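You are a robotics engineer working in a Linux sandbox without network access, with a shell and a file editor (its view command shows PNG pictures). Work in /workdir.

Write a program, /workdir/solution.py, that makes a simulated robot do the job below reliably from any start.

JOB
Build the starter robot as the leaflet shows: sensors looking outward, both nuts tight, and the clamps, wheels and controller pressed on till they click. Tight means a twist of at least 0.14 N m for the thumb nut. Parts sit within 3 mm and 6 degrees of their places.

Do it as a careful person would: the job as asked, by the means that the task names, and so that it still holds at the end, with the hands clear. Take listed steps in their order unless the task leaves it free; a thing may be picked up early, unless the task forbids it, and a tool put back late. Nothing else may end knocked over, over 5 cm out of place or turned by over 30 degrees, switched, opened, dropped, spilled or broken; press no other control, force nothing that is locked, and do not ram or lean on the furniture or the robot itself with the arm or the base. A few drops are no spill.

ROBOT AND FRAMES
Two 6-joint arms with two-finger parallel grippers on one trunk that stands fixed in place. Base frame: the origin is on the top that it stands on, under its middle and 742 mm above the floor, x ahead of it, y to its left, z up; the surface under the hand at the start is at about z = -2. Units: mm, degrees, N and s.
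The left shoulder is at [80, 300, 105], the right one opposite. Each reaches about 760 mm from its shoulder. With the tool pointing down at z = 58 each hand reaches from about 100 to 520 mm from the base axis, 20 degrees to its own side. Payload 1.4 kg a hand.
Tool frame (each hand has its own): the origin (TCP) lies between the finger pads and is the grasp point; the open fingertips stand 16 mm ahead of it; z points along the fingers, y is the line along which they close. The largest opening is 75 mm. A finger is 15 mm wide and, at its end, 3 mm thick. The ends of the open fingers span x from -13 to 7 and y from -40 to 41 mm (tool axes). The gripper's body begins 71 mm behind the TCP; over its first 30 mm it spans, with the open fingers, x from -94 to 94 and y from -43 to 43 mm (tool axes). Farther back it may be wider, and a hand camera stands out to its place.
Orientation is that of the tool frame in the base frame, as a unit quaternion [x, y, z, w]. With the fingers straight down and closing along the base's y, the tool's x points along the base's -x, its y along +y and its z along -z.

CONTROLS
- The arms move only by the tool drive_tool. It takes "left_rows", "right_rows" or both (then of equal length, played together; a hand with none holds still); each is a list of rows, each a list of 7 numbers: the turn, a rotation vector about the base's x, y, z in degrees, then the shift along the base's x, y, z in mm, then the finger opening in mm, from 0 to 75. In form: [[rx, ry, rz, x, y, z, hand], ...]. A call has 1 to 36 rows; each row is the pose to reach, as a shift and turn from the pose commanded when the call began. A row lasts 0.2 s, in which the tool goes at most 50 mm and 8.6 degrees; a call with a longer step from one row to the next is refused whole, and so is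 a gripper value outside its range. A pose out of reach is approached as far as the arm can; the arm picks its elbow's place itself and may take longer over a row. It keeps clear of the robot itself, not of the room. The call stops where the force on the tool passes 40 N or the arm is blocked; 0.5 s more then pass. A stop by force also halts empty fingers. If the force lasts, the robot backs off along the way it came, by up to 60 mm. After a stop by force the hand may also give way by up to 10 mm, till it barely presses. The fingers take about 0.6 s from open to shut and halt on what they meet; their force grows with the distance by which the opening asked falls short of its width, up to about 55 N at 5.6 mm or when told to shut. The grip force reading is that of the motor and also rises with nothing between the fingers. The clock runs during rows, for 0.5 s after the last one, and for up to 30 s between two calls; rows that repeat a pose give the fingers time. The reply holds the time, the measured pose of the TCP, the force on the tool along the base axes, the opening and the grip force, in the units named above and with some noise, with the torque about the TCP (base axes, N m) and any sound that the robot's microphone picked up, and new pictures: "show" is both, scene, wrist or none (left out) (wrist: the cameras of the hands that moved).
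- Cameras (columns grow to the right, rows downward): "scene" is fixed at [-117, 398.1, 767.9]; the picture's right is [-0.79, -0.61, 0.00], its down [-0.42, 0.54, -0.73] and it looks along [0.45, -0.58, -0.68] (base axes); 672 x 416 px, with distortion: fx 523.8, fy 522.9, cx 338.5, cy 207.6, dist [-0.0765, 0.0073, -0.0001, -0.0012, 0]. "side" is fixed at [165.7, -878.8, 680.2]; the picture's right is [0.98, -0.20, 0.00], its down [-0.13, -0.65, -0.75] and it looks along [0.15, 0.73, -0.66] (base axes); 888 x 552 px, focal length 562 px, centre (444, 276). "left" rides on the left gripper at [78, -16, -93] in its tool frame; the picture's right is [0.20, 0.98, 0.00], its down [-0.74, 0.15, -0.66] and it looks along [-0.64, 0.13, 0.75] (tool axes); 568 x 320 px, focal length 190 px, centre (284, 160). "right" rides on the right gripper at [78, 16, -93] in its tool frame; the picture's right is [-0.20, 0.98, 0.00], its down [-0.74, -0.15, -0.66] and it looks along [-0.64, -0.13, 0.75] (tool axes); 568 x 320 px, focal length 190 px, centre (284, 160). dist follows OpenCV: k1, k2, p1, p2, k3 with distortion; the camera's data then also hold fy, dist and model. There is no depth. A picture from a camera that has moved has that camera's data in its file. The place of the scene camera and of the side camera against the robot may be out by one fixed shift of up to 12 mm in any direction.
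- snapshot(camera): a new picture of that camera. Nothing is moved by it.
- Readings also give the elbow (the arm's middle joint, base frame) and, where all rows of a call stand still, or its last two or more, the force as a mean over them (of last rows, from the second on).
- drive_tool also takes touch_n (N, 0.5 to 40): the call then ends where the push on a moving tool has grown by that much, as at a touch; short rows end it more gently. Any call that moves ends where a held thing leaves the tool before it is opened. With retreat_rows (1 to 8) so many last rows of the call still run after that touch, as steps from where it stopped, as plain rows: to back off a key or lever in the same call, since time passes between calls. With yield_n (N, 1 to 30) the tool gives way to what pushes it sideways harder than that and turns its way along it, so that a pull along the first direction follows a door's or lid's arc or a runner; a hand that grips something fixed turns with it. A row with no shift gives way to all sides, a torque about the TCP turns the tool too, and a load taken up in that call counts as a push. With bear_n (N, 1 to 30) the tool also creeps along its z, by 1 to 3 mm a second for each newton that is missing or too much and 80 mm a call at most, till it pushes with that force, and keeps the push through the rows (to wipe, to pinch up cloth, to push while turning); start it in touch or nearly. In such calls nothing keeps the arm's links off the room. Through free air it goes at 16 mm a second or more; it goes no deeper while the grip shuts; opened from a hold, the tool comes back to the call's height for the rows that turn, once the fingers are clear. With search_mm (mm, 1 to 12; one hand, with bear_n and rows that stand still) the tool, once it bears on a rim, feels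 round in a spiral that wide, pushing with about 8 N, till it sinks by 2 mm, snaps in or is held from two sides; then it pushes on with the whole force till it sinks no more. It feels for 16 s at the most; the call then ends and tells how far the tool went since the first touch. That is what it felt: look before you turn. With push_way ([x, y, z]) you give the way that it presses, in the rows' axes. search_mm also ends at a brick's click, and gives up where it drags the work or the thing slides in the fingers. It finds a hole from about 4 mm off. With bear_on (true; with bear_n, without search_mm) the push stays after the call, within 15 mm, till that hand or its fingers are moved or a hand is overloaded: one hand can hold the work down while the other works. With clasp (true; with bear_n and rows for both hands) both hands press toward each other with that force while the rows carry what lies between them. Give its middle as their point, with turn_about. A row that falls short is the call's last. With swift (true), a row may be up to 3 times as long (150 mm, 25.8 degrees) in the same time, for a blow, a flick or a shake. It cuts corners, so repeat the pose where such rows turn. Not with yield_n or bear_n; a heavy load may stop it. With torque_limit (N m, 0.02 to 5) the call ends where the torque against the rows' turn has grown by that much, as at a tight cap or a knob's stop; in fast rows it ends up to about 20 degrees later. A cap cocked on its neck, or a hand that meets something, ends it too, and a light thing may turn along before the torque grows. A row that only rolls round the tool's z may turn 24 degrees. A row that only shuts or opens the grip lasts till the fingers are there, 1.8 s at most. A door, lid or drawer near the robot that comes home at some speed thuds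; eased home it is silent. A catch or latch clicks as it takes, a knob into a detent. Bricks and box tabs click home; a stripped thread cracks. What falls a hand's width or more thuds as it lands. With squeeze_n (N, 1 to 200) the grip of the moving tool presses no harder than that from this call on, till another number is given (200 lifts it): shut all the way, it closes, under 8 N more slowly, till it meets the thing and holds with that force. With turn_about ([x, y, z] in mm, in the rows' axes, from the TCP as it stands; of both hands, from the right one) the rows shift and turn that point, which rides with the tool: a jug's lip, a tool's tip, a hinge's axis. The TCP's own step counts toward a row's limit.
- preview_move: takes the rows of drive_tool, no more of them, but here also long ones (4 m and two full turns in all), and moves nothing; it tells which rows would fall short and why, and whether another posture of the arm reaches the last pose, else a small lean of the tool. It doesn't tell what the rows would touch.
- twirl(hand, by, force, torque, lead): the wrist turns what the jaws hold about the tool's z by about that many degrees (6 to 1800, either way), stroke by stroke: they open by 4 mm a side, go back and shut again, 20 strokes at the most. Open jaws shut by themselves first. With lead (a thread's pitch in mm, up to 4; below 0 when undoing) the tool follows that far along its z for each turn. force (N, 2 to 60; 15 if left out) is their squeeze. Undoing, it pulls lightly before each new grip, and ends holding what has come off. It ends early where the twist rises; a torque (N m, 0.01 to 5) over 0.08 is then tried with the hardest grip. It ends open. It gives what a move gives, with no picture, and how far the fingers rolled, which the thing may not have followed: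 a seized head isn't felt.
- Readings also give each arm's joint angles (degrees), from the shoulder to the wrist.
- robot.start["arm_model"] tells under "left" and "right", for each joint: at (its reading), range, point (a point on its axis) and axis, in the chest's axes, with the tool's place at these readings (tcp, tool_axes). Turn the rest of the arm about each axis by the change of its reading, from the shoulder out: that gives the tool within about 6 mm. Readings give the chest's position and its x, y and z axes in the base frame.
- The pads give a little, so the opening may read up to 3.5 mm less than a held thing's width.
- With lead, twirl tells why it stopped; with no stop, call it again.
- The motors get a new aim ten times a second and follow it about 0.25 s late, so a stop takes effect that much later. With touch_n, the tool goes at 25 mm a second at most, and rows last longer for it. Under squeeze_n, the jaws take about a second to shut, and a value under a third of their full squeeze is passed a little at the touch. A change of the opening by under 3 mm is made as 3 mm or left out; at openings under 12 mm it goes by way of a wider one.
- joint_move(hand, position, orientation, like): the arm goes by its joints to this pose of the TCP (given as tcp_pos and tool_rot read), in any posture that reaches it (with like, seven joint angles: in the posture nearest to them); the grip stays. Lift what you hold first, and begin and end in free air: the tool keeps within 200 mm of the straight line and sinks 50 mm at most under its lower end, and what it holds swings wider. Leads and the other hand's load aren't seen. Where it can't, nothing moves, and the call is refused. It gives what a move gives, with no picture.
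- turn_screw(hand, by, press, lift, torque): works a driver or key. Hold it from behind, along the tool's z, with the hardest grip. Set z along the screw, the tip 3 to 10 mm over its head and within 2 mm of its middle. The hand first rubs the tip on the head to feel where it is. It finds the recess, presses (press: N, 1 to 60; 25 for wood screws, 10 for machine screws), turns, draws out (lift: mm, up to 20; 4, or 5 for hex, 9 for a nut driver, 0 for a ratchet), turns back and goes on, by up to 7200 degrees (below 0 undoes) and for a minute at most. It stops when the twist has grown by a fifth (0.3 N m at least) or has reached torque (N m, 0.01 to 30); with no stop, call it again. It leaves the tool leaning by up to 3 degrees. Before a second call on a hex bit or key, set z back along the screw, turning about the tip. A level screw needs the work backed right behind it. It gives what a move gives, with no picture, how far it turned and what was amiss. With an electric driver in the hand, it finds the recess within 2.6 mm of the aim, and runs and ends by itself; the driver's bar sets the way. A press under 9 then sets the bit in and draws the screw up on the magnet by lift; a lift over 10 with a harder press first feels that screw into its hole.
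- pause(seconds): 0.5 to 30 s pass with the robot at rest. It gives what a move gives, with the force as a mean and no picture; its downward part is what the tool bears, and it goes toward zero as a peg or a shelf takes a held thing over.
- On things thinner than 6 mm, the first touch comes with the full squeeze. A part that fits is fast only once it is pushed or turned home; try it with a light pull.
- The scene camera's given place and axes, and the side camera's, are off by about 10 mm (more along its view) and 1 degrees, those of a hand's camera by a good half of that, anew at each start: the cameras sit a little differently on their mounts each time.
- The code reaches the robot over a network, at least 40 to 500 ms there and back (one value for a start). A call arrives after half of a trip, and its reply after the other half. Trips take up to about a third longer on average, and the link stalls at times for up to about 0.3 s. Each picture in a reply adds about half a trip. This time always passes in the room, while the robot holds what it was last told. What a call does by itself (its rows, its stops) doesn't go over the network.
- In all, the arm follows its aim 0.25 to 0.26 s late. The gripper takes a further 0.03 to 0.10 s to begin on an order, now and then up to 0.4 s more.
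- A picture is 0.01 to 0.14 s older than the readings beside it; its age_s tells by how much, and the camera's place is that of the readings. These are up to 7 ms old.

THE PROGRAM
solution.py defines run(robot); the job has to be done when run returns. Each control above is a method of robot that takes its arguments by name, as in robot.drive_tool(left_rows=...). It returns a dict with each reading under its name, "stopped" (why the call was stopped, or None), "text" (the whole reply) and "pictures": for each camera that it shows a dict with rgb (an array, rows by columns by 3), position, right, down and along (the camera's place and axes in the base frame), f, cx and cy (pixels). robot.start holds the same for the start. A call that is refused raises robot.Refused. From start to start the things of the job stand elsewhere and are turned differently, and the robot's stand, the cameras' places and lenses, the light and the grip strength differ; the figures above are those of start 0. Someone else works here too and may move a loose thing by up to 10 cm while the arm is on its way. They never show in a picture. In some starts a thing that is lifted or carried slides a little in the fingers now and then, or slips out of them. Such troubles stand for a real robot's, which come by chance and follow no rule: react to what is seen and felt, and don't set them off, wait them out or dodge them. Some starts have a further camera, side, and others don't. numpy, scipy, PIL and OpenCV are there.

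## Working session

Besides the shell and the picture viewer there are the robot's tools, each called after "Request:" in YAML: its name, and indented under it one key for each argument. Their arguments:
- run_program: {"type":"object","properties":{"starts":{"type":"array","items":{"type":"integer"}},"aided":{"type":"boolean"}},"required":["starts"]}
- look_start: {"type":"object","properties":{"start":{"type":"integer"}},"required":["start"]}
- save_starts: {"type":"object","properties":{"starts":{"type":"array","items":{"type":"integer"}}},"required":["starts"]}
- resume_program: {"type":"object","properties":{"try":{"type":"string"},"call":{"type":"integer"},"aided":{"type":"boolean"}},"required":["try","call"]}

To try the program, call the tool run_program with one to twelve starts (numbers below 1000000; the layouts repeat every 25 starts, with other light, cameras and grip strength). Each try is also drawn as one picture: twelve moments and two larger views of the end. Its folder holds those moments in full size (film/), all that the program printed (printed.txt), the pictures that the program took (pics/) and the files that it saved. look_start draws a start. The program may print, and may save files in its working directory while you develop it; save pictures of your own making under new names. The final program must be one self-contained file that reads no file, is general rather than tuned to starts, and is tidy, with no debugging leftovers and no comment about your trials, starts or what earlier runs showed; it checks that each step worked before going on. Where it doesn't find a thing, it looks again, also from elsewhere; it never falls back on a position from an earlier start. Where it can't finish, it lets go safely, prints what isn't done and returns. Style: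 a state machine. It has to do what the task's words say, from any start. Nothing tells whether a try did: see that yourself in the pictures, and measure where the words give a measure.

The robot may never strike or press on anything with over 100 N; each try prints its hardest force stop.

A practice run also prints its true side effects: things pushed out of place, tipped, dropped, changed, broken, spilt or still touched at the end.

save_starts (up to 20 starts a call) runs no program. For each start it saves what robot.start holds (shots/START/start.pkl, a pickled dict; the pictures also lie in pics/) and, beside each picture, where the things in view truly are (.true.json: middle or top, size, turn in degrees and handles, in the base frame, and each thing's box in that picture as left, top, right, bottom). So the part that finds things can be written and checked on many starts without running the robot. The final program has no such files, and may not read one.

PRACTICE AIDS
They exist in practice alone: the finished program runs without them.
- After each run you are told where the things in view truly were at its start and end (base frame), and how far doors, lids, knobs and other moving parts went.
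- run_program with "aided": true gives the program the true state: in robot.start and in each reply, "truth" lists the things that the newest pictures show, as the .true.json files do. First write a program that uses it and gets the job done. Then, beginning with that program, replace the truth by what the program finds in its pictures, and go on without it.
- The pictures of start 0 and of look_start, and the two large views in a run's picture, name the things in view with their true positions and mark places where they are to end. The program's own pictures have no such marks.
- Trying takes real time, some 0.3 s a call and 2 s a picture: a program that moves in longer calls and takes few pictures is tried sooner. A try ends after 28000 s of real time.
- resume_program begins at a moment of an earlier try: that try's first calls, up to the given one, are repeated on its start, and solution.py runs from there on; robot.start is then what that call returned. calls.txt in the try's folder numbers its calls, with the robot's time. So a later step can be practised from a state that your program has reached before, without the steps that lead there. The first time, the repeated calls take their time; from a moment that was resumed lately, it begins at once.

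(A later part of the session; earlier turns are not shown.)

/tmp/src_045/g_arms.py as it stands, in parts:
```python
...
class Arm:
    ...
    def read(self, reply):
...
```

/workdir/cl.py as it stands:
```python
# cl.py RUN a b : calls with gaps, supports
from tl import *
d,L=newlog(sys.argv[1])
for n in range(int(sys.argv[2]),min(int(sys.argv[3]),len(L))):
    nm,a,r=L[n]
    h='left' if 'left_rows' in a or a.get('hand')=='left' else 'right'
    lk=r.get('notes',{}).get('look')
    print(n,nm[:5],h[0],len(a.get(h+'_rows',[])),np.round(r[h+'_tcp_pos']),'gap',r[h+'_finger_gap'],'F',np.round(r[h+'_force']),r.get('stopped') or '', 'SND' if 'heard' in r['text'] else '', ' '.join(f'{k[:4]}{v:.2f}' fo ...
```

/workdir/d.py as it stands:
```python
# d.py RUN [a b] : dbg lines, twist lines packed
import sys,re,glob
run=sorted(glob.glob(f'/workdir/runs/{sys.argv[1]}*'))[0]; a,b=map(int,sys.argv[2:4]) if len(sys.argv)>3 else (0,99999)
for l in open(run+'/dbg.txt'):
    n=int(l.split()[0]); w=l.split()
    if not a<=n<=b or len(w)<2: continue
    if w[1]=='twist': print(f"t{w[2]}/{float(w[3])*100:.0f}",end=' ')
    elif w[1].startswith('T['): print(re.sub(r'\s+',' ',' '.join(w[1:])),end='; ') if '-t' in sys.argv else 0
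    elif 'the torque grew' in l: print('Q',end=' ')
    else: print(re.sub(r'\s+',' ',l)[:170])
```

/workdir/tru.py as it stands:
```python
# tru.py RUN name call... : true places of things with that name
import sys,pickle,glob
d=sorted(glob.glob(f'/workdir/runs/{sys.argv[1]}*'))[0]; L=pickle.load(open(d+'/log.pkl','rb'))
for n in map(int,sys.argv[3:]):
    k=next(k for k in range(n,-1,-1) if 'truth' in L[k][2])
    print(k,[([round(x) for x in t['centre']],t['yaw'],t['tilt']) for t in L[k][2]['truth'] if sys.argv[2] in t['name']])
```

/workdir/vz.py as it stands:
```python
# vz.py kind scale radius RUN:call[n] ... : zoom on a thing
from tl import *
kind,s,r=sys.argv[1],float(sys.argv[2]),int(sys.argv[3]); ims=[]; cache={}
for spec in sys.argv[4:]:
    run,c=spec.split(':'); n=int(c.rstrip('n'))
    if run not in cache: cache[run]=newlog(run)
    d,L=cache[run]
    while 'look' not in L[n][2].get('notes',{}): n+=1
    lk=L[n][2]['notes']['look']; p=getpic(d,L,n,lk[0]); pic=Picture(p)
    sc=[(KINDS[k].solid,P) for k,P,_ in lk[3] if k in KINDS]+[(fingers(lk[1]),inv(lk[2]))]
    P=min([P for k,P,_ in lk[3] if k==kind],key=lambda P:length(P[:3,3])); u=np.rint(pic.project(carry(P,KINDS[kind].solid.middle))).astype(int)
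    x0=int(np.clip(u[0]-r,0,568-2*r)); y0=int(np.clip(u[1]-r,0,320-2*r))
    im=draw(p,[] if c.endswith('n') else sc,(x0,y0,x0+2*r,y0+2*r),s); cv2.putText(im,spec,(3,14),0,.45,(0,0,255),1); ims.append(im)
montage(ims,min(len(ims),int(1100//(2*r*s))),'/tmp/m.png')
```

```bash
cd /workdir && for s in 10 12 15 23; do echo "== $s"; python3 d.py 045_start$s | grep "TROUBLE\|slide\|> stop" | cut -c1-160 | head -30; done
```

```text
== 10
289 TROUBLE Trouble('the clamp does not go in') [('deliver', 2495), ('fit', 2255)] 
1354 > stopped in row 11 (left hand): the held thing left the tool; the commanded pose is now the measured one 
1354 TROUBLE Lost('the controller is not where it was') [('deliver', 2495), ('fit', 2250), ('travel', 1112), ('follow', 1135)] 
1367 TROUBLE Lost('the controller is not where it was') [('take', 2490), ('pick', 2002), ('straddle', 1996), ('watch', 1983)] 
1491 TROUBLE Trouble('the controller does not come to lie right') [('deliver', 2500)] 
1512 TROUBLE Trouble('the controller does not come to lie right') [('deliver', 2500)] 
1532 TROUBLE Trouble('no controller was found') [('seek_part', 2486)] 
1555 TROUBLE Trouble('the controller does not come to lie right') [('deliver', 2500)] 
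1584 TROUBLE Trouble('the controller does not come to lie right') [('deliver', 2500)] 
1605 TROUBLE Trouble('the controller does not come to lie right') [('deliver', 2500)] 
== 12
69 TROUBLE Lost('the motor is not where it was') [('take', 2490), ('pick', 2002), ('straddle', 1993), ('watch', 1983)] 
223 TROUBLE Trouble('the clamp does not go in') [('deliver', 2495), ('fit', 2255)] 
319 TROUBLE Trouble('the clamp does not go in') [('deliver', 2495), ('fit', 2255)] 
424 TROUBLE Lost('the clamp is not where it was') [('deliver', 2497), ('set_down', 2054), ('watch', 1983)] 
500 TROUBLE Awkward('no hand gets at the place of the wheel') [('choose', 2700), ('choose', 2468), ('plan', 1949)] 
502 slide left [ 0. 0. -15. 30. -45. 0.] 7 3 4 
516 TROUBLE Trouble('the wheel faces the other way') [('take', 2490), ('pick', 2002), ('straddle', 1993), ('watch', 1980)] 
853 TROUBLE Lost('the chassis is not where it was') [('deliver', 2495), ('fit', 2253), ('line_up', 2155), ('watch', 1983)] 
926 TROUBLE Lost('the deck is not where it was') [('take', 2490), ('pick', 2012)] 
941 TROUBLE Lost('the deck is not where it was') [('take', 2490), ('pick', 2012)] 
958 TROUBLE Lost('the deck is not where it was') [('take', 2490), ('pick', 2012)] 
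971 TROUBLE Lost('the deck is not where it was') [('take', 2490), ('pick', 2012)] 
983 TROUBLE Lost('the deck is not where it was') [('take', 2490), ('pick', 2012)] 
999 > stopped in row 4 (right hand): the held thing left the tool; the commanded pose is now the measured one 
999 TROUBLE Lost('the deck is not where it was') [('deliver', 2495), ('fit', 2253), ('line_up', 2155), ('move', 924)] 
1033 TROUBLE Trouble('no deck was found') [('seek_part', 2486)] 
1053 TROUBLE Trouble('no deck was found') [('seek_part', 2486)] 
== 15
62 TROUBLE Lost('the clamp is not where it was') [('take', 2490), ('pick', 2002), ('straddle', 1993), ('watch', 1983)] 
166 TROUBLE Lost('the clamp is not where it was') [('deliver', 2497), ('set_down', 2054), ('watch', 1983)] 
487 TROUBLE Unhandy('no hand can take the sensor') [('choose', 2700), ('choose', 2468), ('plan', 1957)] 
499 TROUBLE Unhandy('no hand can take the sensor') [('choose', 2700), ('choose', 2468), ('plan', 1957)] 
514 TROUBLE Unhandy('no hand can take the sensor') [('choose', 2700), ('choose', 2468), ('plan', 1957)] 
529 TROUBLE Unhandy('no hand can take the sensor') [('choose', 2700), ('choose', 2468), ('plan', 1957)] 
534 TROUBLE Lost('the sensor is not where it was') [('draw_near', 2524), ('drag', 2103), ('straddle', 1996), ('watch', 1983)] 
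538 TROUBLE Unhandy('no hand can take the sensor') [('choose', 2700), ('choose', 2468), ('plan', 1957)] 
541 TROUBLE Lost('the sensor is not where it was') [('draw_near', 2524), ('drag', 2103), ('straddle', 1994), ('watch', 1983)] 
545 TROUBLE Unhandy('no hand can take the sensor') [('choose', 2700), ('choose', 2468), ('plan', 1957)] 
545 TROUBLE Unhandy('no hand can take the sensor') [('choose', 2700), ('choose', 2468), ('plan', 1957)] 
545 TROUBLE Unhandy('no hand can take the sensor') [('choose', 2700), ('choose', 2468), ('plan', 1957)] 
545 TROUBLE Unhandy('no hand can take the sensor') [('choose', 2700), ('choose', 2468), ('plan', 1957)] 
545 TROUBLE Unhandy('no hand can take the sensor') [('choose', 2700), ('choose', 2468), ('plan', 1957)] 
545 TROUBLE Unhandy('no hand can take the sensor') [('choose', 2700), ('choose', 2468), ('plan', 1957)] 
== 23
t1/2 t1/2 t1/2 t1/2 t1/-2 t1/3 t1/2 t1/2 t1/4 t1/2 t1/2 t1/2 t1/2 t1/2 t1/1 t1/1 t1/0 t1/2 t1/2 t1/4 t1/4 t1/3 t1/2 t1/2 t1/2 t1/0 t1/0 t1/2 t5/5 t5/6 t7/29 964
998 TROUBLE Trouble('no nut was found') [('seek_part', 2486)] 
1034 TROUBLE Trouble('no nut was found') [('seek_part', 2486)] 
1073 TROUBLE Trouble('no nut was found') [('seek_part', 2486)] 
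1105 TROUBLE Trouble('no nut was found') [('seek_part', 2486)] 
1136 TROUBLE Trouble('no nut was found') [('seek_part', 2486)] 
1173 TROUBLE Trouble('no nut was found') [('seek_part', 2486)] 
1206 TROUBLE Trouble('no nut was found') [('seek_part', 2486)] 
```

```bash
cd /workdir && python3 d.py 045_start12 130 330 | cut -c1-170 | awk 'NR<48'; cat dev/aid.py | head -50
```

```text
132 above [-0.1 0.2 -0.2 0.2 -0.3 19.2] T[318, 102, 17]170/0 [ 0 1 20]/0 
133 in [ 0.3 0.1 -0. 0.3 -1. 12.5] [0. 0.5 0.1] T[318, 102, 17]170/0 [ 0 1 13]/0 
134 in [ 0.2 0.1 0. 0.4 -0.9 8.3] [ 0.8 0.1 -0.4] T[318, 102, 17]170/0 [0 0 9]/0 
135 in [ 0.2 0.2 -0.1 0.6 -1. 5.8] [0.5 1.5 3.1] T[318, 102, 17]170/0 [1 0 7]/0 
136 in [ 0.3 0.1 -0.1 0.6 -1.2 5.9] [1.5 2.4 5.4] T[318, 102, 17]170/0 [1 0 7]/0 
139 wiggled [-0. -0.3 0.3 -1.2 -0.6 5.9] [-1. 1.1 4.3] T[318, 102, 17]170/0 [1 0 7]/0 
140 in [-0.1 -0.3 0.4 0.6 -0.9 5.9] [1. 0.5 2.9] T[318, 102, 17]170/0 [1 0 7]/0 
144 wiggled [-1. -0.4 0.5 -0.8 -0.3 5.9] [-1.1 2. 4.2] T[318, 102, 17]170/0 [1 0 7]/1 
145 in [-0.2 0.2 0. 0.5 -1. 6.3] [ 0. -1.3 0.9] T[318, 102, 17]170/0 [0 0 7]/0 
148 above [ 0.2 -0. 0. 0.2 -1.2 17.4] T[318, 101, 17]170/0 [ 1 0 18]/0 
149 in [ 0.2 -0.1 -0.1 0.9 -0.4 10.1] [ 1.2 1.5 -0.4] T[318, 101, 17]170/0 [ 1 0 11]/0 
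150 in [ 0.1 0. -0.1 0.4 -0.8 6.2] [1.4 1.1 2.4] T[318, 101, 17]171/0 [1 0 7]/0 
151 in [-0.4 0.2 -0.1 0.4 -0.8 6.2] [1.4 0.1 1.9] T[318, 101, 17]171/0 [1 0 7]/1 
154 wiggled [-0.4 -0.1 -0.1 -2.7 -0.3 6.5] [-1.1 0. 0.6] T[319, 101, 17]171/0 [-1 0 7]/1 
155 in [-0.8 0.1 -0.3 -1. -0.7 6.3] [0.8 1.3 2. ] T[319, 101, 17]171/0 [-1 0 7]/1 
159 wiggled [-1.6 0.9 -0.3 1.5 1. 6.7] [1.9 1.5 1.7] T[317, 99, 17]171/0 [-1 0 7]/2 
160 in [-0.3 0.3 -0.2 -0.6 -1. 6.5] [-0.6 -1.9 -0.4] T[317, 99, 17]171/0 [-1 -1 7]/1 
163 above [ 0.1 0.1 -0. -0.7 -0.3 18.9] T[317, 98, 17]171/0 [ 0 0 20]/0 
164 in [-0.5 -0.1 -0.1 -0.7 -2.4 16.2] [0.3 1.9 0. ] T[317, 98, 17]171/0 [ 0 -1 17]/1 
165 in [-0.2 -0.1 -0.2 -1.2 -0.8 13.7] [0.6 1.3 0.1] T[317, 98, 17]171/0 [-1 -1 14]/0 
166 in [-0.2 -0.1 -0.2 -1. -0.3 10.5] [0.8 0.5 0. ] T[317, 98, 17]171/0 [-1 0 11]/0 
167 in [-0.4 0. -0.1 -1.4 -1.3 8.8] [-0.6 -0.1 -0.6] T[317, 98, 17]171/0 [-1 -1 10]/1 
168 in [-0.4 0. -0. -1.3 -1.2 6.6] [0.1 0. 1.4] T[317, 98, 17]171/0 [-1 -1 7]/1 
169 in [-0.6 0.1 -0.1 -1.2 -1.2 6.5] [1.2 1.1 2.2] T[317, 98, 17]171/0 [-1 -1 7]/1 
172 wiggled [-1. 0.5 -0. 2.6 -1.3 6.5] [1.4 1.7 2. ] T[317, 98, 17]171/0 [2 0 7]/1 
173 in [-0.7 0.1 0.1 0.2 -0.9 6.5] [-0.8 -1.3 0.8] T[317, 98, 17]171/0 [1 0 7]/1 
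176 wiggled [-0.8 -0. 0.1 -3.1 0.5 6.5] [-0.6 -1.6 -0.6] T[317, 98, 17]171/0 [-2 1 7]/1 
177 in [-0.5 -0.2 -0.4 -2.1 -1. 6.3] [ 0.1 -0.6 1. ] T[317, 98, 17]171/0 [-2 1 7]/1 
182 above [-0.3 0.2 0.3 0.8 -0.1 20.1] T[317, 97, 17]172/0 [ 2 0 20]/0 
183 in [-0.4 0. -0.2 1.5 -0.9 14.6] [1.2 1.1 1. ] T[317, 97, 17]172/0 [ 2 0 16]/1 
184 in [-0.6 0. -0.1 3. -1.5 12.7] [-0.4 0.7 0.2] T[317, 97, 17]172/0 [ 3 -1 13]/1 
185 in [-0.4 -0.1 0. 3.8 -0.9 10.2] [-0.4 -1.9 0.2] T[317, 97, 17]172/0 [ 5 0 11]/0 
186 in [-0. -0.2 0.4 4. -1.6 9.1] [ 0.4 -0.6 0.2] T[317, 97, 17]171/0 [ 4 -1 10]/0 
187 in [-0.1 -0.2 0.5 4.8 -0.7 6. ] [-0.4 1.3 2.4] T[317, 98, 17]171/0 [5 0 7]/0 
188 in [-0.1 -0.3 0. 4.7 -1.2 5.9] [-0.3 -1.7 2.7] T[317, 98, 17]171/0 [5 0 7]/0 
192 wiggled [-0.5 -0.2 0.1 -2.4 0.3 6.3] [-0.3 0.5 -0.4] T[319, 97, 17]172/0 [0 0 7]/1 
193 in [-0.2 0.8 -1.2 0.7 -0.9 6.1] [1.3 1.2 1.7] T[319, 97, 17]172/0 [0 0 7]/1 
196 wiggled [ 0.6 0.4 -1.4 -1.2 -1.4 5.9] [-1. -2.7 0.3] T[319, 97, 17]172/0 [ 1 -1 7]/1 
197 in [-0.4 0.6 0.1 1.1 -1.4 6.3] [0.3 0.9 1.4] T[319, 97, 17]172/0 [ 2 -1 7]/1 
202 above [ 0.1 0.1 0. -0.5 -1. 16.7] T[319, 97, 17]172/0 [-1 0 17]/0 
203 in [-0.3 0.3 0.2 -1.2 -2.2 14.9] [-0.2 0.2 0.8] T[319, 97, 17]172/0 [-1 -2 15]/1 
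204 in [-0.4 -0. -0.2 -2.2 -2.4 13.8] [0.4 1.3 0.4] T[319, 98, 17]172/0 [-2 -1 15]/1 
205 in [-0.1 -0. -0.4 -1.9 -0.6 8.7] [ 0.5 -0.6 -0.1] T[319, 97, 17]172/0 [-2 0 9]/0 
206 in [-0.2 0. -0.3 -1.8 -0.6 6.4] [1.5 0.9 1.9] T[319, 97, 17]172/0 [-2 0 7]/0 
207 in [-0.1 0. -0.4 -1.8 -0.8 6.3] [1.3 0.7 1.6] T[319, 97, 17]172/0 [-2 0 7]/0 
211 wiggled [-1.2 0.6 -0.4 0.3 0.7 6.6] [0.6 1.3 0.5] T[318, 96, 17]172/0 [-2 1 7]/2 
212 in [-0.5 -0. 0.1 -1.4 -1.2 6.6] [ 0.1 -1.6 0. ] T[318, 96, 17]172/0 [-2 0 7]/1 
np.set_printoptions(precision=1,suppress=True,linewidth=200)
TRUE={'robot chassis':('chassis',0),'motor clamp':('clamp',180),'wall sensor':('sensor',0),'drive wheel':('wheel',197),'spacer':('spacer',0),'thumb nut':('nut',0),'yellow battery':('battery',0),'deck board':('deck',0),'square motor':('motor',0)}
def note(**k): REC.log[-1][2].setdefault('notes',{}).update(k)
def N(): return len(REC.log)-1
_look=Watcher.look
def look(self,arm,reply,*wanted):
    s=_look(self,arm,reply,*wanted)
    note(**{'look':(arm.hand,arm.gap,arm.mount,[(t.kind.name,inv(arm.camera)@self.pose(t),s.get(t)) for t in self.things])})
    return s
Watcher.look=look
def from_truth(w,robot):
    for t in robot.start['truth']:
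        if t['name'] in TRUE:
            n,y=TRUE[t['name']]; k=KINDS[n]
            th=w.add(k,SAME,shift(*t['centre'][:2])@turn(z=t['yaw']+y)@shift(*-k.solid.middle[:2]),(1,1,12 if n=='wheel' else 2))
            if n=='chassis': w.chassis=th
    for arm in w.arms:
        w.find_mount(arm,[(Picture(robot.start['pictures'][arm.hand]),arm.gap,arm.camera[2,:3])])
def extra(reply):
    return ' | '.join(l for l in reply['text'].split('\n') if not re.match(r'clock|left_|right_|chest|\w+ joints allow|truth|pictures|stops so far',l))[:260]
NAMES={k:v[0] for k,v in TRUE.items()}
_scan=Surveyor.scan
def scan(self,arm,reply):
    _scan(self,arm,reply)
    note(**{'look':(arm.hand,arm.gap,arm.mount,[(t.kind.name,inv(arm.camera)@self.pose(t),None) for t in self.things])})
Surveyor.scan=scan
def report(w):
    T=[e[2]['truth'] for e in REC.log if 'truth' in e[2]]; out=[]
    for t in (T[-1] if T else []):
        if t['name'] not in NAMES: continue
        e=min([(length(w.middle(th)[:2]-t['centre'][:2])) for th in w.all_of(KINDS[NAMES[t['name']]])],default=999)
        out.append(f"{e:.0f}" if e<12 else f"{NAMES[t['name']]}{t['centre'][:2]}:{e:.0f}")
    print('err',*out,'| lack',[k.name for k in w.lacking([k for k in KINDS.values() if k.colours])],'unsure',[(t.kind.name,w.middle(t)[:2].round().tolist()) for t in w.things if w.loose(t) and not t.sure],'table',round(w.world.table,1))


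LOG=open('dbg.txt','w') if __name__!='solution' and 'newlog' not in globals() else None
def log(*a):
    if a[0]: print(N(),*a,file=LOG,flush=True)
def tilts(sts): return [round(np.arcsin((s.station.pose@s.twin@s.grasp.tool)[2,0])/RAD) for s in sts if hasattr(s.station,'pose')]
_take=Room.take_in
def take_in(self,reply):
    if N() and extra(reply): log('   >',extra(reply))
    return _take(self,reply)
Room.take_in=take_in
def snapshot(w):
    idx=lambda x,xs:next((i for i,y in enumerate(xs) if y is x),None)
    return dict(state=w.world.state,cov=w.world.cov,unseen=w.unseen,upset=[k.name for k in w.upset],
      things=[(t.kind.name,t.place,t.offset,idx(t.offset,t.kind.rests),idx(t.seat,SEATS),t.belief,t.lead,t.home,t in w.things,idx(w.holder(t),w.arms),t.screwed) for t in w.things+[f for f in w.fitted if f not in w.things]],
      arms=[(a.mount,a.command,a.opening,a.first_hold,a.held and idx(a.grasp,a.held.kind.grasps)) for a in w.arms])
def save(w):
```

```bash
cd /workdir && cat > t_cl.py <<'EOF'
import glob,re,sys
kind=sys.argv[2]
for f in sorted(glob.glob(f'runs/{sys.argv[1]}/dbg.txt')):
    L=open(f).read().split('\n'); cur=None
    for l in L:
        l=re.sub(r'\s+',' ',l).replace('[ ','[')
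        if ' plan ' in l: cur=[l] if f'plan {kind}' in l else None
        elif cur is not None:
            cur.append(l)
            if 'fitted' in l or 'not go in' in l or 'in the way' in l:
                ab=[x for x in cur if ' above ' in x]; ins=[x for x in cur if ' in [' in x or 'pushed' in x]
                if not ins: cur=None; continue
                g=lambda x:' '.join(re.findall(r'\[([^\]]*)\]',x)[0].split()[3:])+' T '+x.split('[')[-1]
                p=cur[0].split()
                print(f.split('/')[1][4:],p[0],p[4][0],cur[0].split('[')[-1][:-1],'att',len(ab),'sw',sum('wiggled' in x for x in cur),'| first',g(ab[0]),'| last',g(ins[-1]),'|',' '.join(l.split()[1:5])[:26]); cur=None
EOF
python3 t_cl.py '045*' clamp
```

```text
start1 96 r 0, 0 att 1 sw 0 | first -0.3 -0. 18.2 T -1 -1 18]/0 | last 0.2 0.1 3.2 T 0 0 4]/0 | fitted clamp False 1.8
start1 164 r 0, 0 att 1 sw 0 | first -0.3 0.6 18.4 T 0 0 19]/0 | last -0.1 0.2 4.6 T 0 -1 5]/0 | fitted clamp False 0.8
start10 111 r 0, 0 att 1 sw 0 | first -0.3 -0.3 17.7 T 0 1 18]/0 | last -0.3 -0.6 3.2 T 0 0 3]/1 | fitted clamp False 1.3
start10 188 r 0, 0 att 6 sw 10 | first -0.1 -0. 19.2 T 0 0 18]/0 | last 0.7 0.2 5.9 T 0 -1 5]/1 | TROUBLE Trouble('the clamp
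start10 300 r -11, -11 att 1 sw 0 | first 0.6 0.9 17. T 0 1 17]/1 | last -0.1 -0.6 3.9 T -1 1 4]/0 | fitted clamp False 1.4
start11 92 r -23, -22 att 1 sw 0 | first -0.6 0.2 18.7 T -1 -1 19]/0 | last -0.4 0.2 5.1 T 0 0 6]/1 | fitted clamp False 2.1
start11 169 r -23, -22 att 3 sw 4 | first -0.3 0.6 18.2 T -1 0 19]/0 | last -0.7 1. 5.7 T -1 0 7]/0 | fitted clamp False 1.8
start12 117 r -11, -11 att 6 sw 10 | first 0.2 -0.3 19.2 T 0 1 20]/0 | last -1.8 -1.2 6.7 T -1 -1 7]/1 | TROUBLE Trouble('the clamp
start12 225 r -11 att 6 sw 10 | first 0.6 -0.1 17.7 T 0 0 18]/0 | last -0.4 -0.6 6.8 T 0 -1 7]/1 | TROUBLE Trouble('the clamp
start12 330 r -11, -11 att 2 sw 3 | first -0.5 1.3 15. T 0 1 15]/1 | last 0.1 0.4 5.1 T -1 0 5]/1 | fitted clamp False 1.9
start12 435 r -11, -11 att 1 sw 0 | first -0.3 -0.2 17.4 T -1 0 17]/0 | last 0.2 0. 4. T 0 0 4]/0 | fitted clamp False 2.0
start15 105 r 0, 0 att 1 sw 0 | first -0.1 0.1 19.4 T 0 0 21]/0 | last -0.2 -0.4 2.5 T 0 -1 4]/0 | fitted clamp False 1.1
start15 177 r 0, 0 att 1 sw 0 | first 0.4 -0.1 20.6 T 0 -1 21]/1 | last -0.1 -0.7 4. T 0 -1 5]/1 | fitted clamp False 1.4
start16 97 l -23, -23 att 1 sw 0 | first -0.1 0.2 18.7 T -1 0 18]/0 | last -0.1 0.5 5.2 T 0 0 5]/1 | fitted clamp False 2.1
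start16 145 l -23, -23 att 6 sw 10 | first 0.3 -0.2 18.8 T 1 -3 20]/0 | last 2.3 1.6 6.7 T 1 -1 8]/1 | TROUBLE Trouble('the clamp
start16 270 l -23 att 6 sw 10 | first -0.6 0.2 16.9 T 0 -2 18]/0 | last 1.3 1.1 6.9 T 1 -1 8]/1 | TROUBLE Trouble('the clamp
start16 391 l 22, 22 att 1 sw 0 | first -0.5 0.6 18.7 T 0 0 19]/0 | last 0.4 0.1 4.4 T 0 0 5]/1 | fitted clamp False 4.3
start17 79 l 0, 0 att 1 sw 0 | first 0. 0.5 17.6 T 1 1 18]/0 | last 0.4 -0.1 2.5 T 0 0 3]/0 | fitted clamp False 1.3
start17 185 l 11, 11 att 1 sw 0 | first 0.1 -0.1 19. T 0 -1 19]/0 | last -0.4 0.1 4.4 T -1 0 5]/0 | fitted clamp False 1.8
start18 110 r 0, 0 att 1 sw 1 | first -0. -0.6 18.7 T -1 -1 18]/0 | last 0.2 0.5 3.7 T 0 1 3]/1 | fitted clamp False 1.4
start18 178 r 0, 0 att 1 sw 0 | first -0.2 0.5 17. T 0 0 16]/1 | last -0.4 0.3 2.8 T 0 -1 2]/0 | fitted clamp False 1.4
start21 102 r 0, 0 att 1 sw 0 | first -0.4 1.4 18.5 T 0 2 20]/1 | last -0.7 -0.7 0. T 0 0 2]/0 | fitted clamp False 1.1
start21 177 l -23, -23 att 1 sw 0 | first -0.4 -0.6 16.4 T -1 -1 17]/0 | last -0.3 0.8 4.9 T -1 0 6]/1 | fitted clamp False 1.4
start23 153 l 0, 0 att 1 sw 0 | first -0.1 -0. 17.1 T 0 -1 17]/1 | last 0.3 -0.2 2.3 T 1 0 2]/0 | fitted clamp False 2.5
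start23 228 l 0, 0 att 1 sw 0 | first 0.4 -0.4 19.5 T 0 -1 20]/0 | last 0.3 -0.2 3.3 T 1 0 4]/0 | fitted clamp False 2.2
start3 85 l -23, -23 att 1 sw 0 | first 0.4 -0.1 18.2 T 1 0 19]/0 | last -0.6 1.5 3.3 T 0 1 4]/0 | fitted clamp False 1.6
start3 163 l -23, -23 att 1 sw 0 | first 0.2 0.5 16.9 T 1 0 17]/1 | last -0.5 1. 3.9 T -1 0 4]/0 | fitted clamp False 1.2
start5 146 r -23, -23 att 1 sw 0 | first 0.1 0.6 17.8 T -1 1 18]/1 | last -0.2 -0.2 2.7 T 0 0 3]/1 | fitted clamp False 1.9
start5 219 r -23, -23 att 5 sw 10 | first 0.6 0.1 17. T 0 -1 18]/0 | last -0.4 2.3 5.5 T -1 1 6]/1 | fitted clamp False 2.2
```

```bash
cd /workdir && for a in "12 117 132" "12 320 372" "16 145 165" "10 188 212" "5 219 240"; do set -- $a; echo == $a; python3 d.py 045_start$1 $2 $3 | cut -c1-130 | head -9; done; python3 vz.py clamp 3 55 045_start12:135 045_start12:135n 045_start16:162 045_start16:162n 045_start10:207 045_start10:207n
```

```text
== 12 117 132
117 plan clamp 5 right [ 407.3 -150.1] [294.7 82.3] [-11, -11] 
127 picked -0.4 [ 0. -0.2 0. -0.4 -0.3 -1.9] 
132 above [-0.1 0.2 -0.2 0.2 -0.3 19.2] T[318, 102, 17]170/0 [ 0 1 20]/0 
== 12 320 372
326 set -0.1 
328 release 9.2 -0.1 
330 plan clamp 8 right [ 410.2 -149. ] [339.4 60.7] [-11, -11] 
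342 picked -0.5 [-0. -0.2 0. 0.8 0. 0.1] 
350 above [-0.1 -0.3 -0. -0.5 1.3 15. ] T[312, 87, 17]174/0 [ 0 1 15]/1 
351 in [-0.2 0.3 -0.3 -2.5 -0.2 13.6] [-1.1 -0.8 0. ] T[312, 87, 17]174/0 [-2 1 14]/0 
352 in [-0.3 0.3 -0.3 -2.2 -1.4 13.1] [ 0.6 0.3 -0.6] T[312, 87, 17]174/0 [-2 -1 14]/0 
354 wiggled [-0.1 0.2 -0.3 2.7 -0.8 11.3] [2.6 2.9 0.9] T[312, 88, 17]174/0 [ 3 -1 10]/0 
355 in [ 0.1 0.1 -0.3 2.1 0.7 11.4] [-0.7 -1. -0.1] T[312, 88, 17]174/0 [ 2 -1 10]/0 
== 16 145 165
145 plan clamp 30 left [281.4 -25.1] [361.4 133. ] [-23, -23] 
155 picked -0.3 [-0.1 -0.2 0. -1.9 0.3 -0.4] 
163 above [-0.1 -0.1 0.1 0.3 -0.2 18.8] T[335, 91, 16]-83/0 [ 1 -3 20]/0 
164 in [ 0.3 0.1 0.1 0.7 0.5 13.9] [ 0.7 0.9 -0.4] T[335, 91, 16]-83/0 [ 1 -2 15]/0 
165 in [ 0.6 0.1 0.1 1.3 1.4 12.4] [0.2 0.2 0.8] T[335, 91, 16]-83/0 [ 1 -1 14]/1 
== 10 188 212
188 plan clamp 3 right [ 387. -375.8] [416.5 -64. ] [0, 0] 
197 picked -0.5 [-0. -0.1 -0.1 0.1 0.2 -2.4] 
201 above [ 0.1 0.2 0.1 -0.1 -0. 19.2] T[406, -26, 16]163/0 [ 0 0 18]/0 
202 in [ 0.2 0.1 0.2 0. 0.4 11.8] [0.2 0.6 0.3] T[406, -26, 16]163/0 [ 0 0 11]/0 
203 in [0.2 0. 0.1 0.6 1. 6.1] [0.4 0.6 2.4] T[406, -26, 16]163/0 [1 1 5]/1 
204 in [-0.2 0.2 0.3 0.6 0.7 5.7] [0.9 1.3 2.9] T[406, -26, 16]163/0 [1 1 5]/1 
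208 wiggled [ 0.9 -0.5 0.3 -0.3 -1.3 5.7] [-2.6 -2.3 0.2] T[407, -25, 16]163/0 [0 0 5]/1 
209 in [-0. 0.2 -0. 0. 0. 5.7] [2.4 1.7 4. ] T[407, -25, 16]163/0 [0 0 5]/1 
== 5 219 240
219 plan clamp 30 right [333.3 125.9] [ 395.4 -145. ] [-23, -23] 
229 picked -0.5 [ 0. 0.1 0. -0.8 -0.1 0.1] 
233 above [-0.3 -0.1 -0.1 0.6 0.1 17. ] T[354, -167, 15]-108/0 [ 0 -1 18]/0 
234 in [ 0.1 0.1 -0.2 -0.5 0.8 13.7] [-0.5 0.1 -0.1] T[354, -167, 15]-108/0 [ 0 -1 15]/0 
235 in [ 0.2 0.2 0.1 -1.1 0.6 10.3] [ 0.9 -0.5 0.2] T[354, -167, 15]-108/0 [-1 -1 11]/0 
236 in [ 0.3 0.2 0.1 -1.1 0.9 8.3] [2.6 2.4 3.1] T[354, -167, 15]-108/0 [-1 -1 9]/1 
237 in [ 0.4 0.3 0.2 -1.1 1. 8.1] [0.8 0.8 2. ] T[354, -167, 15]-108/0 [-1 -1 9]/1 
```

View /tmp/m.png

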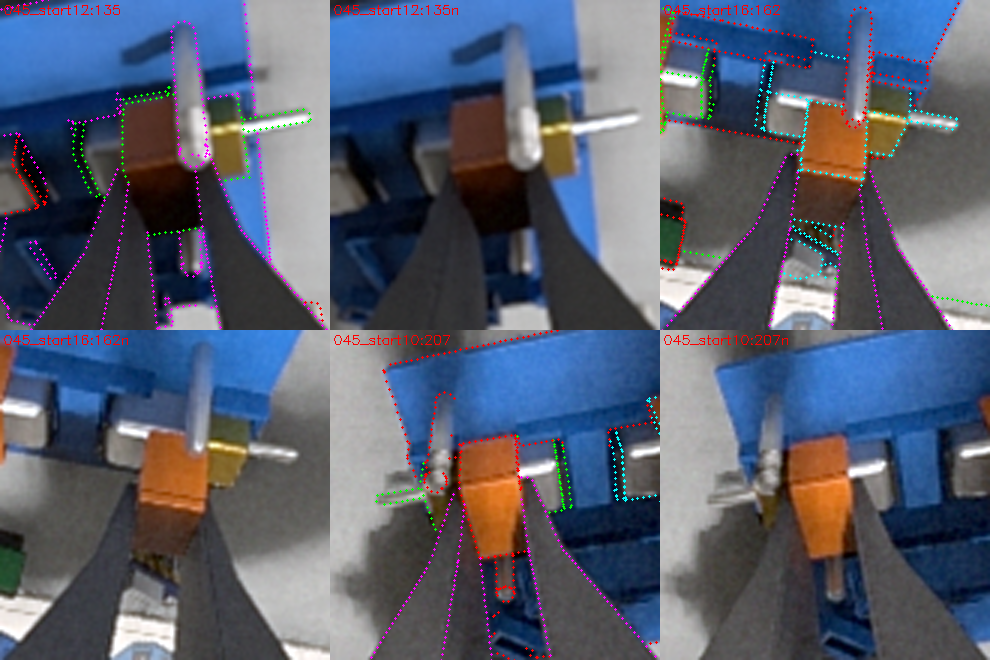

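```bash
cd /workdir && python3 t_cl.py '04[35]*' deck; python3 d.py 045_start16 818 900 | cut -c1-140 | head -30; python3 cl.py 045_start16 824 831 | cut -c1-100;  python3 cl.py 045_start16 842 844 | cut -c1-100; python3 tru.py 045_start16 "deck" 822 828 830 844 856 870; python3 d.py 045_start12 818 930 | cut -c1-140 | head -30
```

```text
start0 538 r -11, -11 att 6 sw 10 | first 0.2 0.2 15.8 T 1 2 14]/0 | last 3.3 -3.3 13.9 T 4 3 12]/3 | TROUBLE Trouble('the deck 
start0 687 r 0, 0 att 1 sw 1 | first 0.4 -0.7 14.9 T 1 0 16]/0 | last -0.1 -0.3 -0.2 T -1 0 0]/0 | fitted deck True 1.6
start19 787 l 0, 0 att 1 sw 1 | first 0.1 -0.2 13.8 T 0 -1 14]/0 | last -0.4 -0.1 -0.5 T 0 0 0]/1 | fitted deck True -0.8
start22 708 l 0, 0 att 2 sw 3 | first 0.2 -0. 14.8 T 0 0 11]/6 | last -0.5 -0.3 1.1 T 0 0 0]/0 | fitted deck True 2.5
start37 700 r 0, 0 att 1 sw 0 | first -0. -0.2 15.5 T 0 -1 16]/0 | last -0.4 -0.2 0.4 T 0 -1 0]/1 | fitted deck True 0.4
start1 568 r 0, 0 att 1 sw 0 | first 0.2 0.5 15.1 T 0 2 15]/0 | last 0.1 0.1 0. T 0 1 -1]/0 | fitted deck True -0.5
start10 724 l 22, 22 att 1 sw 1 | first 0.2 -0.1 11.5 T 1 0 12]/0 | last 0.3 -0.9 0.5 T 0 -1 0]/0 | fitted deck True 0.8
start11 636 l -11, -11 att 2 sw 2 | first -0.1 -0. 13.7 T 0 0 13]/0 | last 0.5 -1.2 1.4 T -1 -1 0]/1 | fitted deck True -0.0
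start16 859 l -11, -11 att 5 sw 10 | first -0.1 0. 14.5 T 0 -7 10]/9 | last 2.7 -8.3 8.9 T 2 -9 6]/5 | TROUBLE Awkward('something
start16 1013 l -11 att 6 sw 10 | first 1.1 0. 18.6 T 2 -8 12]/1 | last 1.5 0.4 13.9 T 1 -5 10]/7 | TROUBLE Trouble('the deck 
start16 1129 l 22, 22 att 1 sw 0 | first 0.4 0.2 16.6 T 0 -1 18]/1 | last -0. 0.2 -1.6 T 0 -1 0]/0 | fitted deck True -0.7
start17 632 l 0, 0 att 1 sw 0 | first 0.1 -0.4 14.4 T 1 -1 14]/0 | last -0.4 1. -0.2 T 1 0 0]/0 | fitted deck True 0.5
start18 734 r 0, 0 att 1 sw 0 | first -0.2 -0. 14.4 T 0 0 14]/0 | last -0.5 -0.4 0.8 T 0 0 0]/0 | fitted deck True -0.2
start21 613 l 0, 0 att 2 sw 2 | first -0.2 -0.5 13.8 T 0 -2 14]/0 | last 0.4 2.5 1.3 T 1 -1 0]/0 | fitted deck False 4.9
start23 652 l 0, 0 att 1 sw 0 | first 0. -0.3 15. T -1 1 16]/0 | last -0.2 -0.1 -0.3 T -1 1 0]/0 | fitted deck True -0.4
start3 592 l -11, -11 att 1 sw 0 | first 0.2 0.1 14.5 T 0 -1 14]/0 | last -0.1 0.5 0.2 T 0 -1 -1]/0 | fitted deck True 0.2
start5 663 r 0, 0 att 1 sw 0 | first 0.7 0.2 14.7 T 1 1 14]/0 | last 0.1 0.5 0.6 T 0 0 0]/0 | fitted deck True 1.8
819 release 9.0 -0.4 
821 looking after deck 
822 plan deck 2 left [283.6 398.5] [264.9 114.9] [0, 0] 
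830 TROUBLE Lost('the deck is not where it was') [('take', 2490), ('pick', 2012)] 
833 plan deck 5 left [282.6 392.6] [265.2 114.2] [0, 0] 
844 TROUBLE Lost('the deck is not where it was') [('take', 2490), ('pick', 2012)] 
848 plan deck 6 left [285.5 395.9] [265.2 114.1] [0, 0] 
856 TROUBLE Lost('the deck is not where it was') [('take', 2490), ('pick', 2012)] 
859 plan deck 16 left [281.2 401.2] [265.2 114.1] [-11, -11] 
869 picked -1.1 [-0. 0.2 -0.1 -0. -0.4 2.2] 
873 above [ 2.8 -0.2 -0. -0.1 0. 14.5] T[260, 81, 16]-3/0 [ 0 -7 10]/9 
874 in [-4.1 -0.7 -0.3 0.9 -1.9 17.3] [-1.5 -0.1 4.1] T[260, 81, 16]-3/0 [ 1 -8 8]/9 
881 wiggled [-6.7 -1.8 -0.7 0.4 0.7 17.3] [-0.3 -1.9 4.6] T[260, 82, 16]-3/0 [ 0 -8 8]/9 
882 in [ 2.6 -0.7 0.2 2.7 -3.7 13.5] [-1.6 0.1 5.5] T[260, 82, 16]-3/0 [ 3 -9 8]/9 
883 in [-3.1 -0.7 -0.2 2.7 -3.7 11.5] [-0.7 -0.2 2. ] T[260, 82, 16]-3/0 [ 3 -10 6]/0 
884 in [-3.5 -0.7 0.3 2.7 -4.1 11.1] [ 1.5 -0.7 4. ] T[260, 82, 16]-3/0 [ 3 -10 6]/4 
890 wiggled [-4.5 -1.7 0.1 0. 0.9 10.6] [ 0.3 -1.3 2.5] T[258, 83, 16]-3/0 [ 2 -8 4]/8 
891 in [-3.8 -0.3 0.1 1.2 -3.2 11.5] [-0.9 2.8 5.1] T[258, 83, 16]-3/0 [ 2 -8 4]/8 
898 above [ 0.1 -0. 0.3 0. -3.3 15.3] T[258, 101, 16]-5/0 [ 0 -8 8]/4 
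899 in [-0.6 -0.1 0.3 -0.5 -3.4 12.8] [ 0. -0.6 3.3] T[259, 102, 16]-5/0 [-1 -9 6]/5 
900 in [-0.8 -0.1 0.2 -0.6 -3.4 12.7] [-1.1 -1.4 5.2] T[259, 102, 16]-5/0 [-1 -9 6]/6 
824 drive l 3 [282. 395.  52.] gap 34.8 F [ 0. -0.  0.]   deck0.64
825 drive l 4 [284. 396.  41.] gap 34.8 F [-0.  1.  1.]   
826 drive l 4 [282. 396.  30.] gap 34.8 F [ 0. -0.  1.]   deck0.67
827 drive l 4 [282. 396.  19.] gap 34.8 F [0. 0. 1.]   
828 drive l 1 [282. 396.  18.] gap 25.6 F [0. 0. 0.]   deck0.64
829 drive l 1 [281. 396.  17.] gap 0.0 F [ 0. -0. -1.]   
830 drive l 1 [281. 396.  17.] gap 35.0 F [ 0. -0. -1.]   
842 drive l 1 [281. 395.  19.] gap 26.4 F [ 0.  0. -0.]   deck0.65
843 drive l 1 [281. 395.  19.] gap 0.0 F [-0. -0. -0.]   
822 [([286, 392, -3], 44.0, 0)]
828 [([286, 392, -3], 44.0, 0)]
830 [([286, 392, -3], 44.0, 0)]
844 [([286, 392, -3], 44.0, 0)]
856 [([286, 392, -3], 44.0, 0)]
870 [([263, 101, 66], -3.0, 1)]
818 fitted spacer True -0.6 0.61 T[340, 55, 17]166/0 [ 0 -1 -1]/0 
818 plan spacer 4 right [345.4 -79.4] [312.3 61.2] [-11, -11] 
831 picked -0.6 [ 0. -0.2 -0. -0.2 -0. -0.1] 
836 above [ 0.2 -0.2 0.1 0.1 0.2 32.8] T[340, 55, 17]166/0 [ 0 0 32]/1 
837 in [-0.3 0.2 -0.2 -0.3 0.1 26.7] [1.7 0.9 0.5] T[340, 55, 17]166/0 [ 0 0 25]/0 
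838 in [-0.4 0.2 -0.2 -0.3 0.4 22.6] [ 0.3 1. -0.1] T[340, 55, 17]167/0 [ 0 -1 21]/0 
839 in [-0.5 0.1 -0.4 0.1 0.3 18.8] [0.8 0.3 0.2] T[340, 55, 17]167/0 [ 1 0 18]/0 
840 in [-1.1 0.4 -0.3 -0.1 -0.3 16.7] [ 0.6 0.1 -0.1] T[339, 55, 17]167/0 [ 0 -1 16]/1 
841 in [11. 3.6 -0.2 -0.9 2.6 10.6] [-0.2 -0.4 0.4] T[339, 55, 17]167/0 [ 0 0 13]/1 
842 in [-12. -2.1 -0.6 0.2 -0.3 12.5] [2. 2.4 2.7] T[338, 56, 17]168/0 [ 0 0 11]/3 
845 wiggled [-12.6 -2.5 -0.2 -0.6 1.4 12.7] [0.5 2.4 0.7] T[337, 54, 17]168/1 [-1 0 12]/4 
846 in [-1.7 0.2 -0.3 1. -1.6 15.7] [-1.5 -1.9 -0.5] T[338, 57, 21]172/4 [-1 -1 12]/7 
849 wiggled [-1.4 0.1 -0.2 -0.3 1.7 12.5] [ 0.9 -0.5 0.3] T[337, 55, 17]170/1 [-1 0 12]/3 
850 in [-0.9 -0.1 -3.3 0.5 -0.5 12.8] [0.3 0.7 0.3] T[338, 56, 18]170/1 [ 0 0 11]/4 
853 TROUBLE Lost('the chassis is not where it was') [('deliver', 2495), ('fit', 2253), ('line_up', 2155), ('watch', 1983)] 
857 > heard: thud, thud 
864 plan spacer 5 right [ 157.5 -388.2] [ 313. -148.6] [-11] 
869 above [ 0.1 0.1 0.1 0.1 0.1 32.6] T[330, -171, 20]123/4 [ 0 -2 30]/5 
870 in [-0.3 0.1 0. -0.1 0.8 25.3] [-0.3 0.5 -0.5] T[330, -171, 20]123/4 [-1 -1 23]/5 
871 in [-0.3 0. 0. 0.2 1.1 19.1] [0.9 0.4 0.1] T[330, -172, 20]123/4 [ 0 -2 17]/5 
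872 in [-0.7 0.1 0. -0.1 1.6 13.6] [0.2 0.1 0.6] T[330, -172, 20]123/4 [ 0 -1 11]/5 
873 in [-0.4 -0. -0.2 -0. 1.7 9. ] [-1.2 -0.4 2. ] T[330, -171, 21]123/4 [-1 0 6]/5 
874 in [-0.8 -0.1 -0.1 0.6 2.2 6.8] [0. 0.2 2.8] T[330, -171, 20]123/4 [-1 0 5]/5 
875 in [-10.8 -3.7 -0.3 1.5 -1. 4.9] [-0.6 -0.5 3.1] T[331, -171, 20]123/4 [0 0 4]/5 
876 in [ 9.1 2.3 -1.2 0.5 2.3 5.7] [ 0.5 -0.8 2.9] T[332, -170, 22]123/6 [0 0 2]/7 
882 wiggled [11.4 2.4 -0.7 -0.3 -2.7 5. ] [-2.5 -1.3 0.8] T[337, -168, 21]123/6 [0 0 3]/7 
883 in [-2.2 -1.4 -0.5 2.2 2.1 -0.5] [0.4 0.3 3.3] T[334, -169, 22]123/2 [-1 0 -1]/3 
884 in [ 1.7 0.5 -0.6 1.7 2.6 0.1] [-1.6 -1.8 4.3] T[335, -169, 21]123/1 [0 0 0]/1 
886 pushed [ 1.3 0.7 -0.7 0.5 3.6 3.1] 6 T[335, -170, 21]123/1 [1 0 0]/1 
891 wiggled [ 2.9 0.1 -0.8 -1.1 0.7 1.5] [-1. -0.7 1.8] T[336, -169, 21]123/2 [-1 0 0]/1 
```

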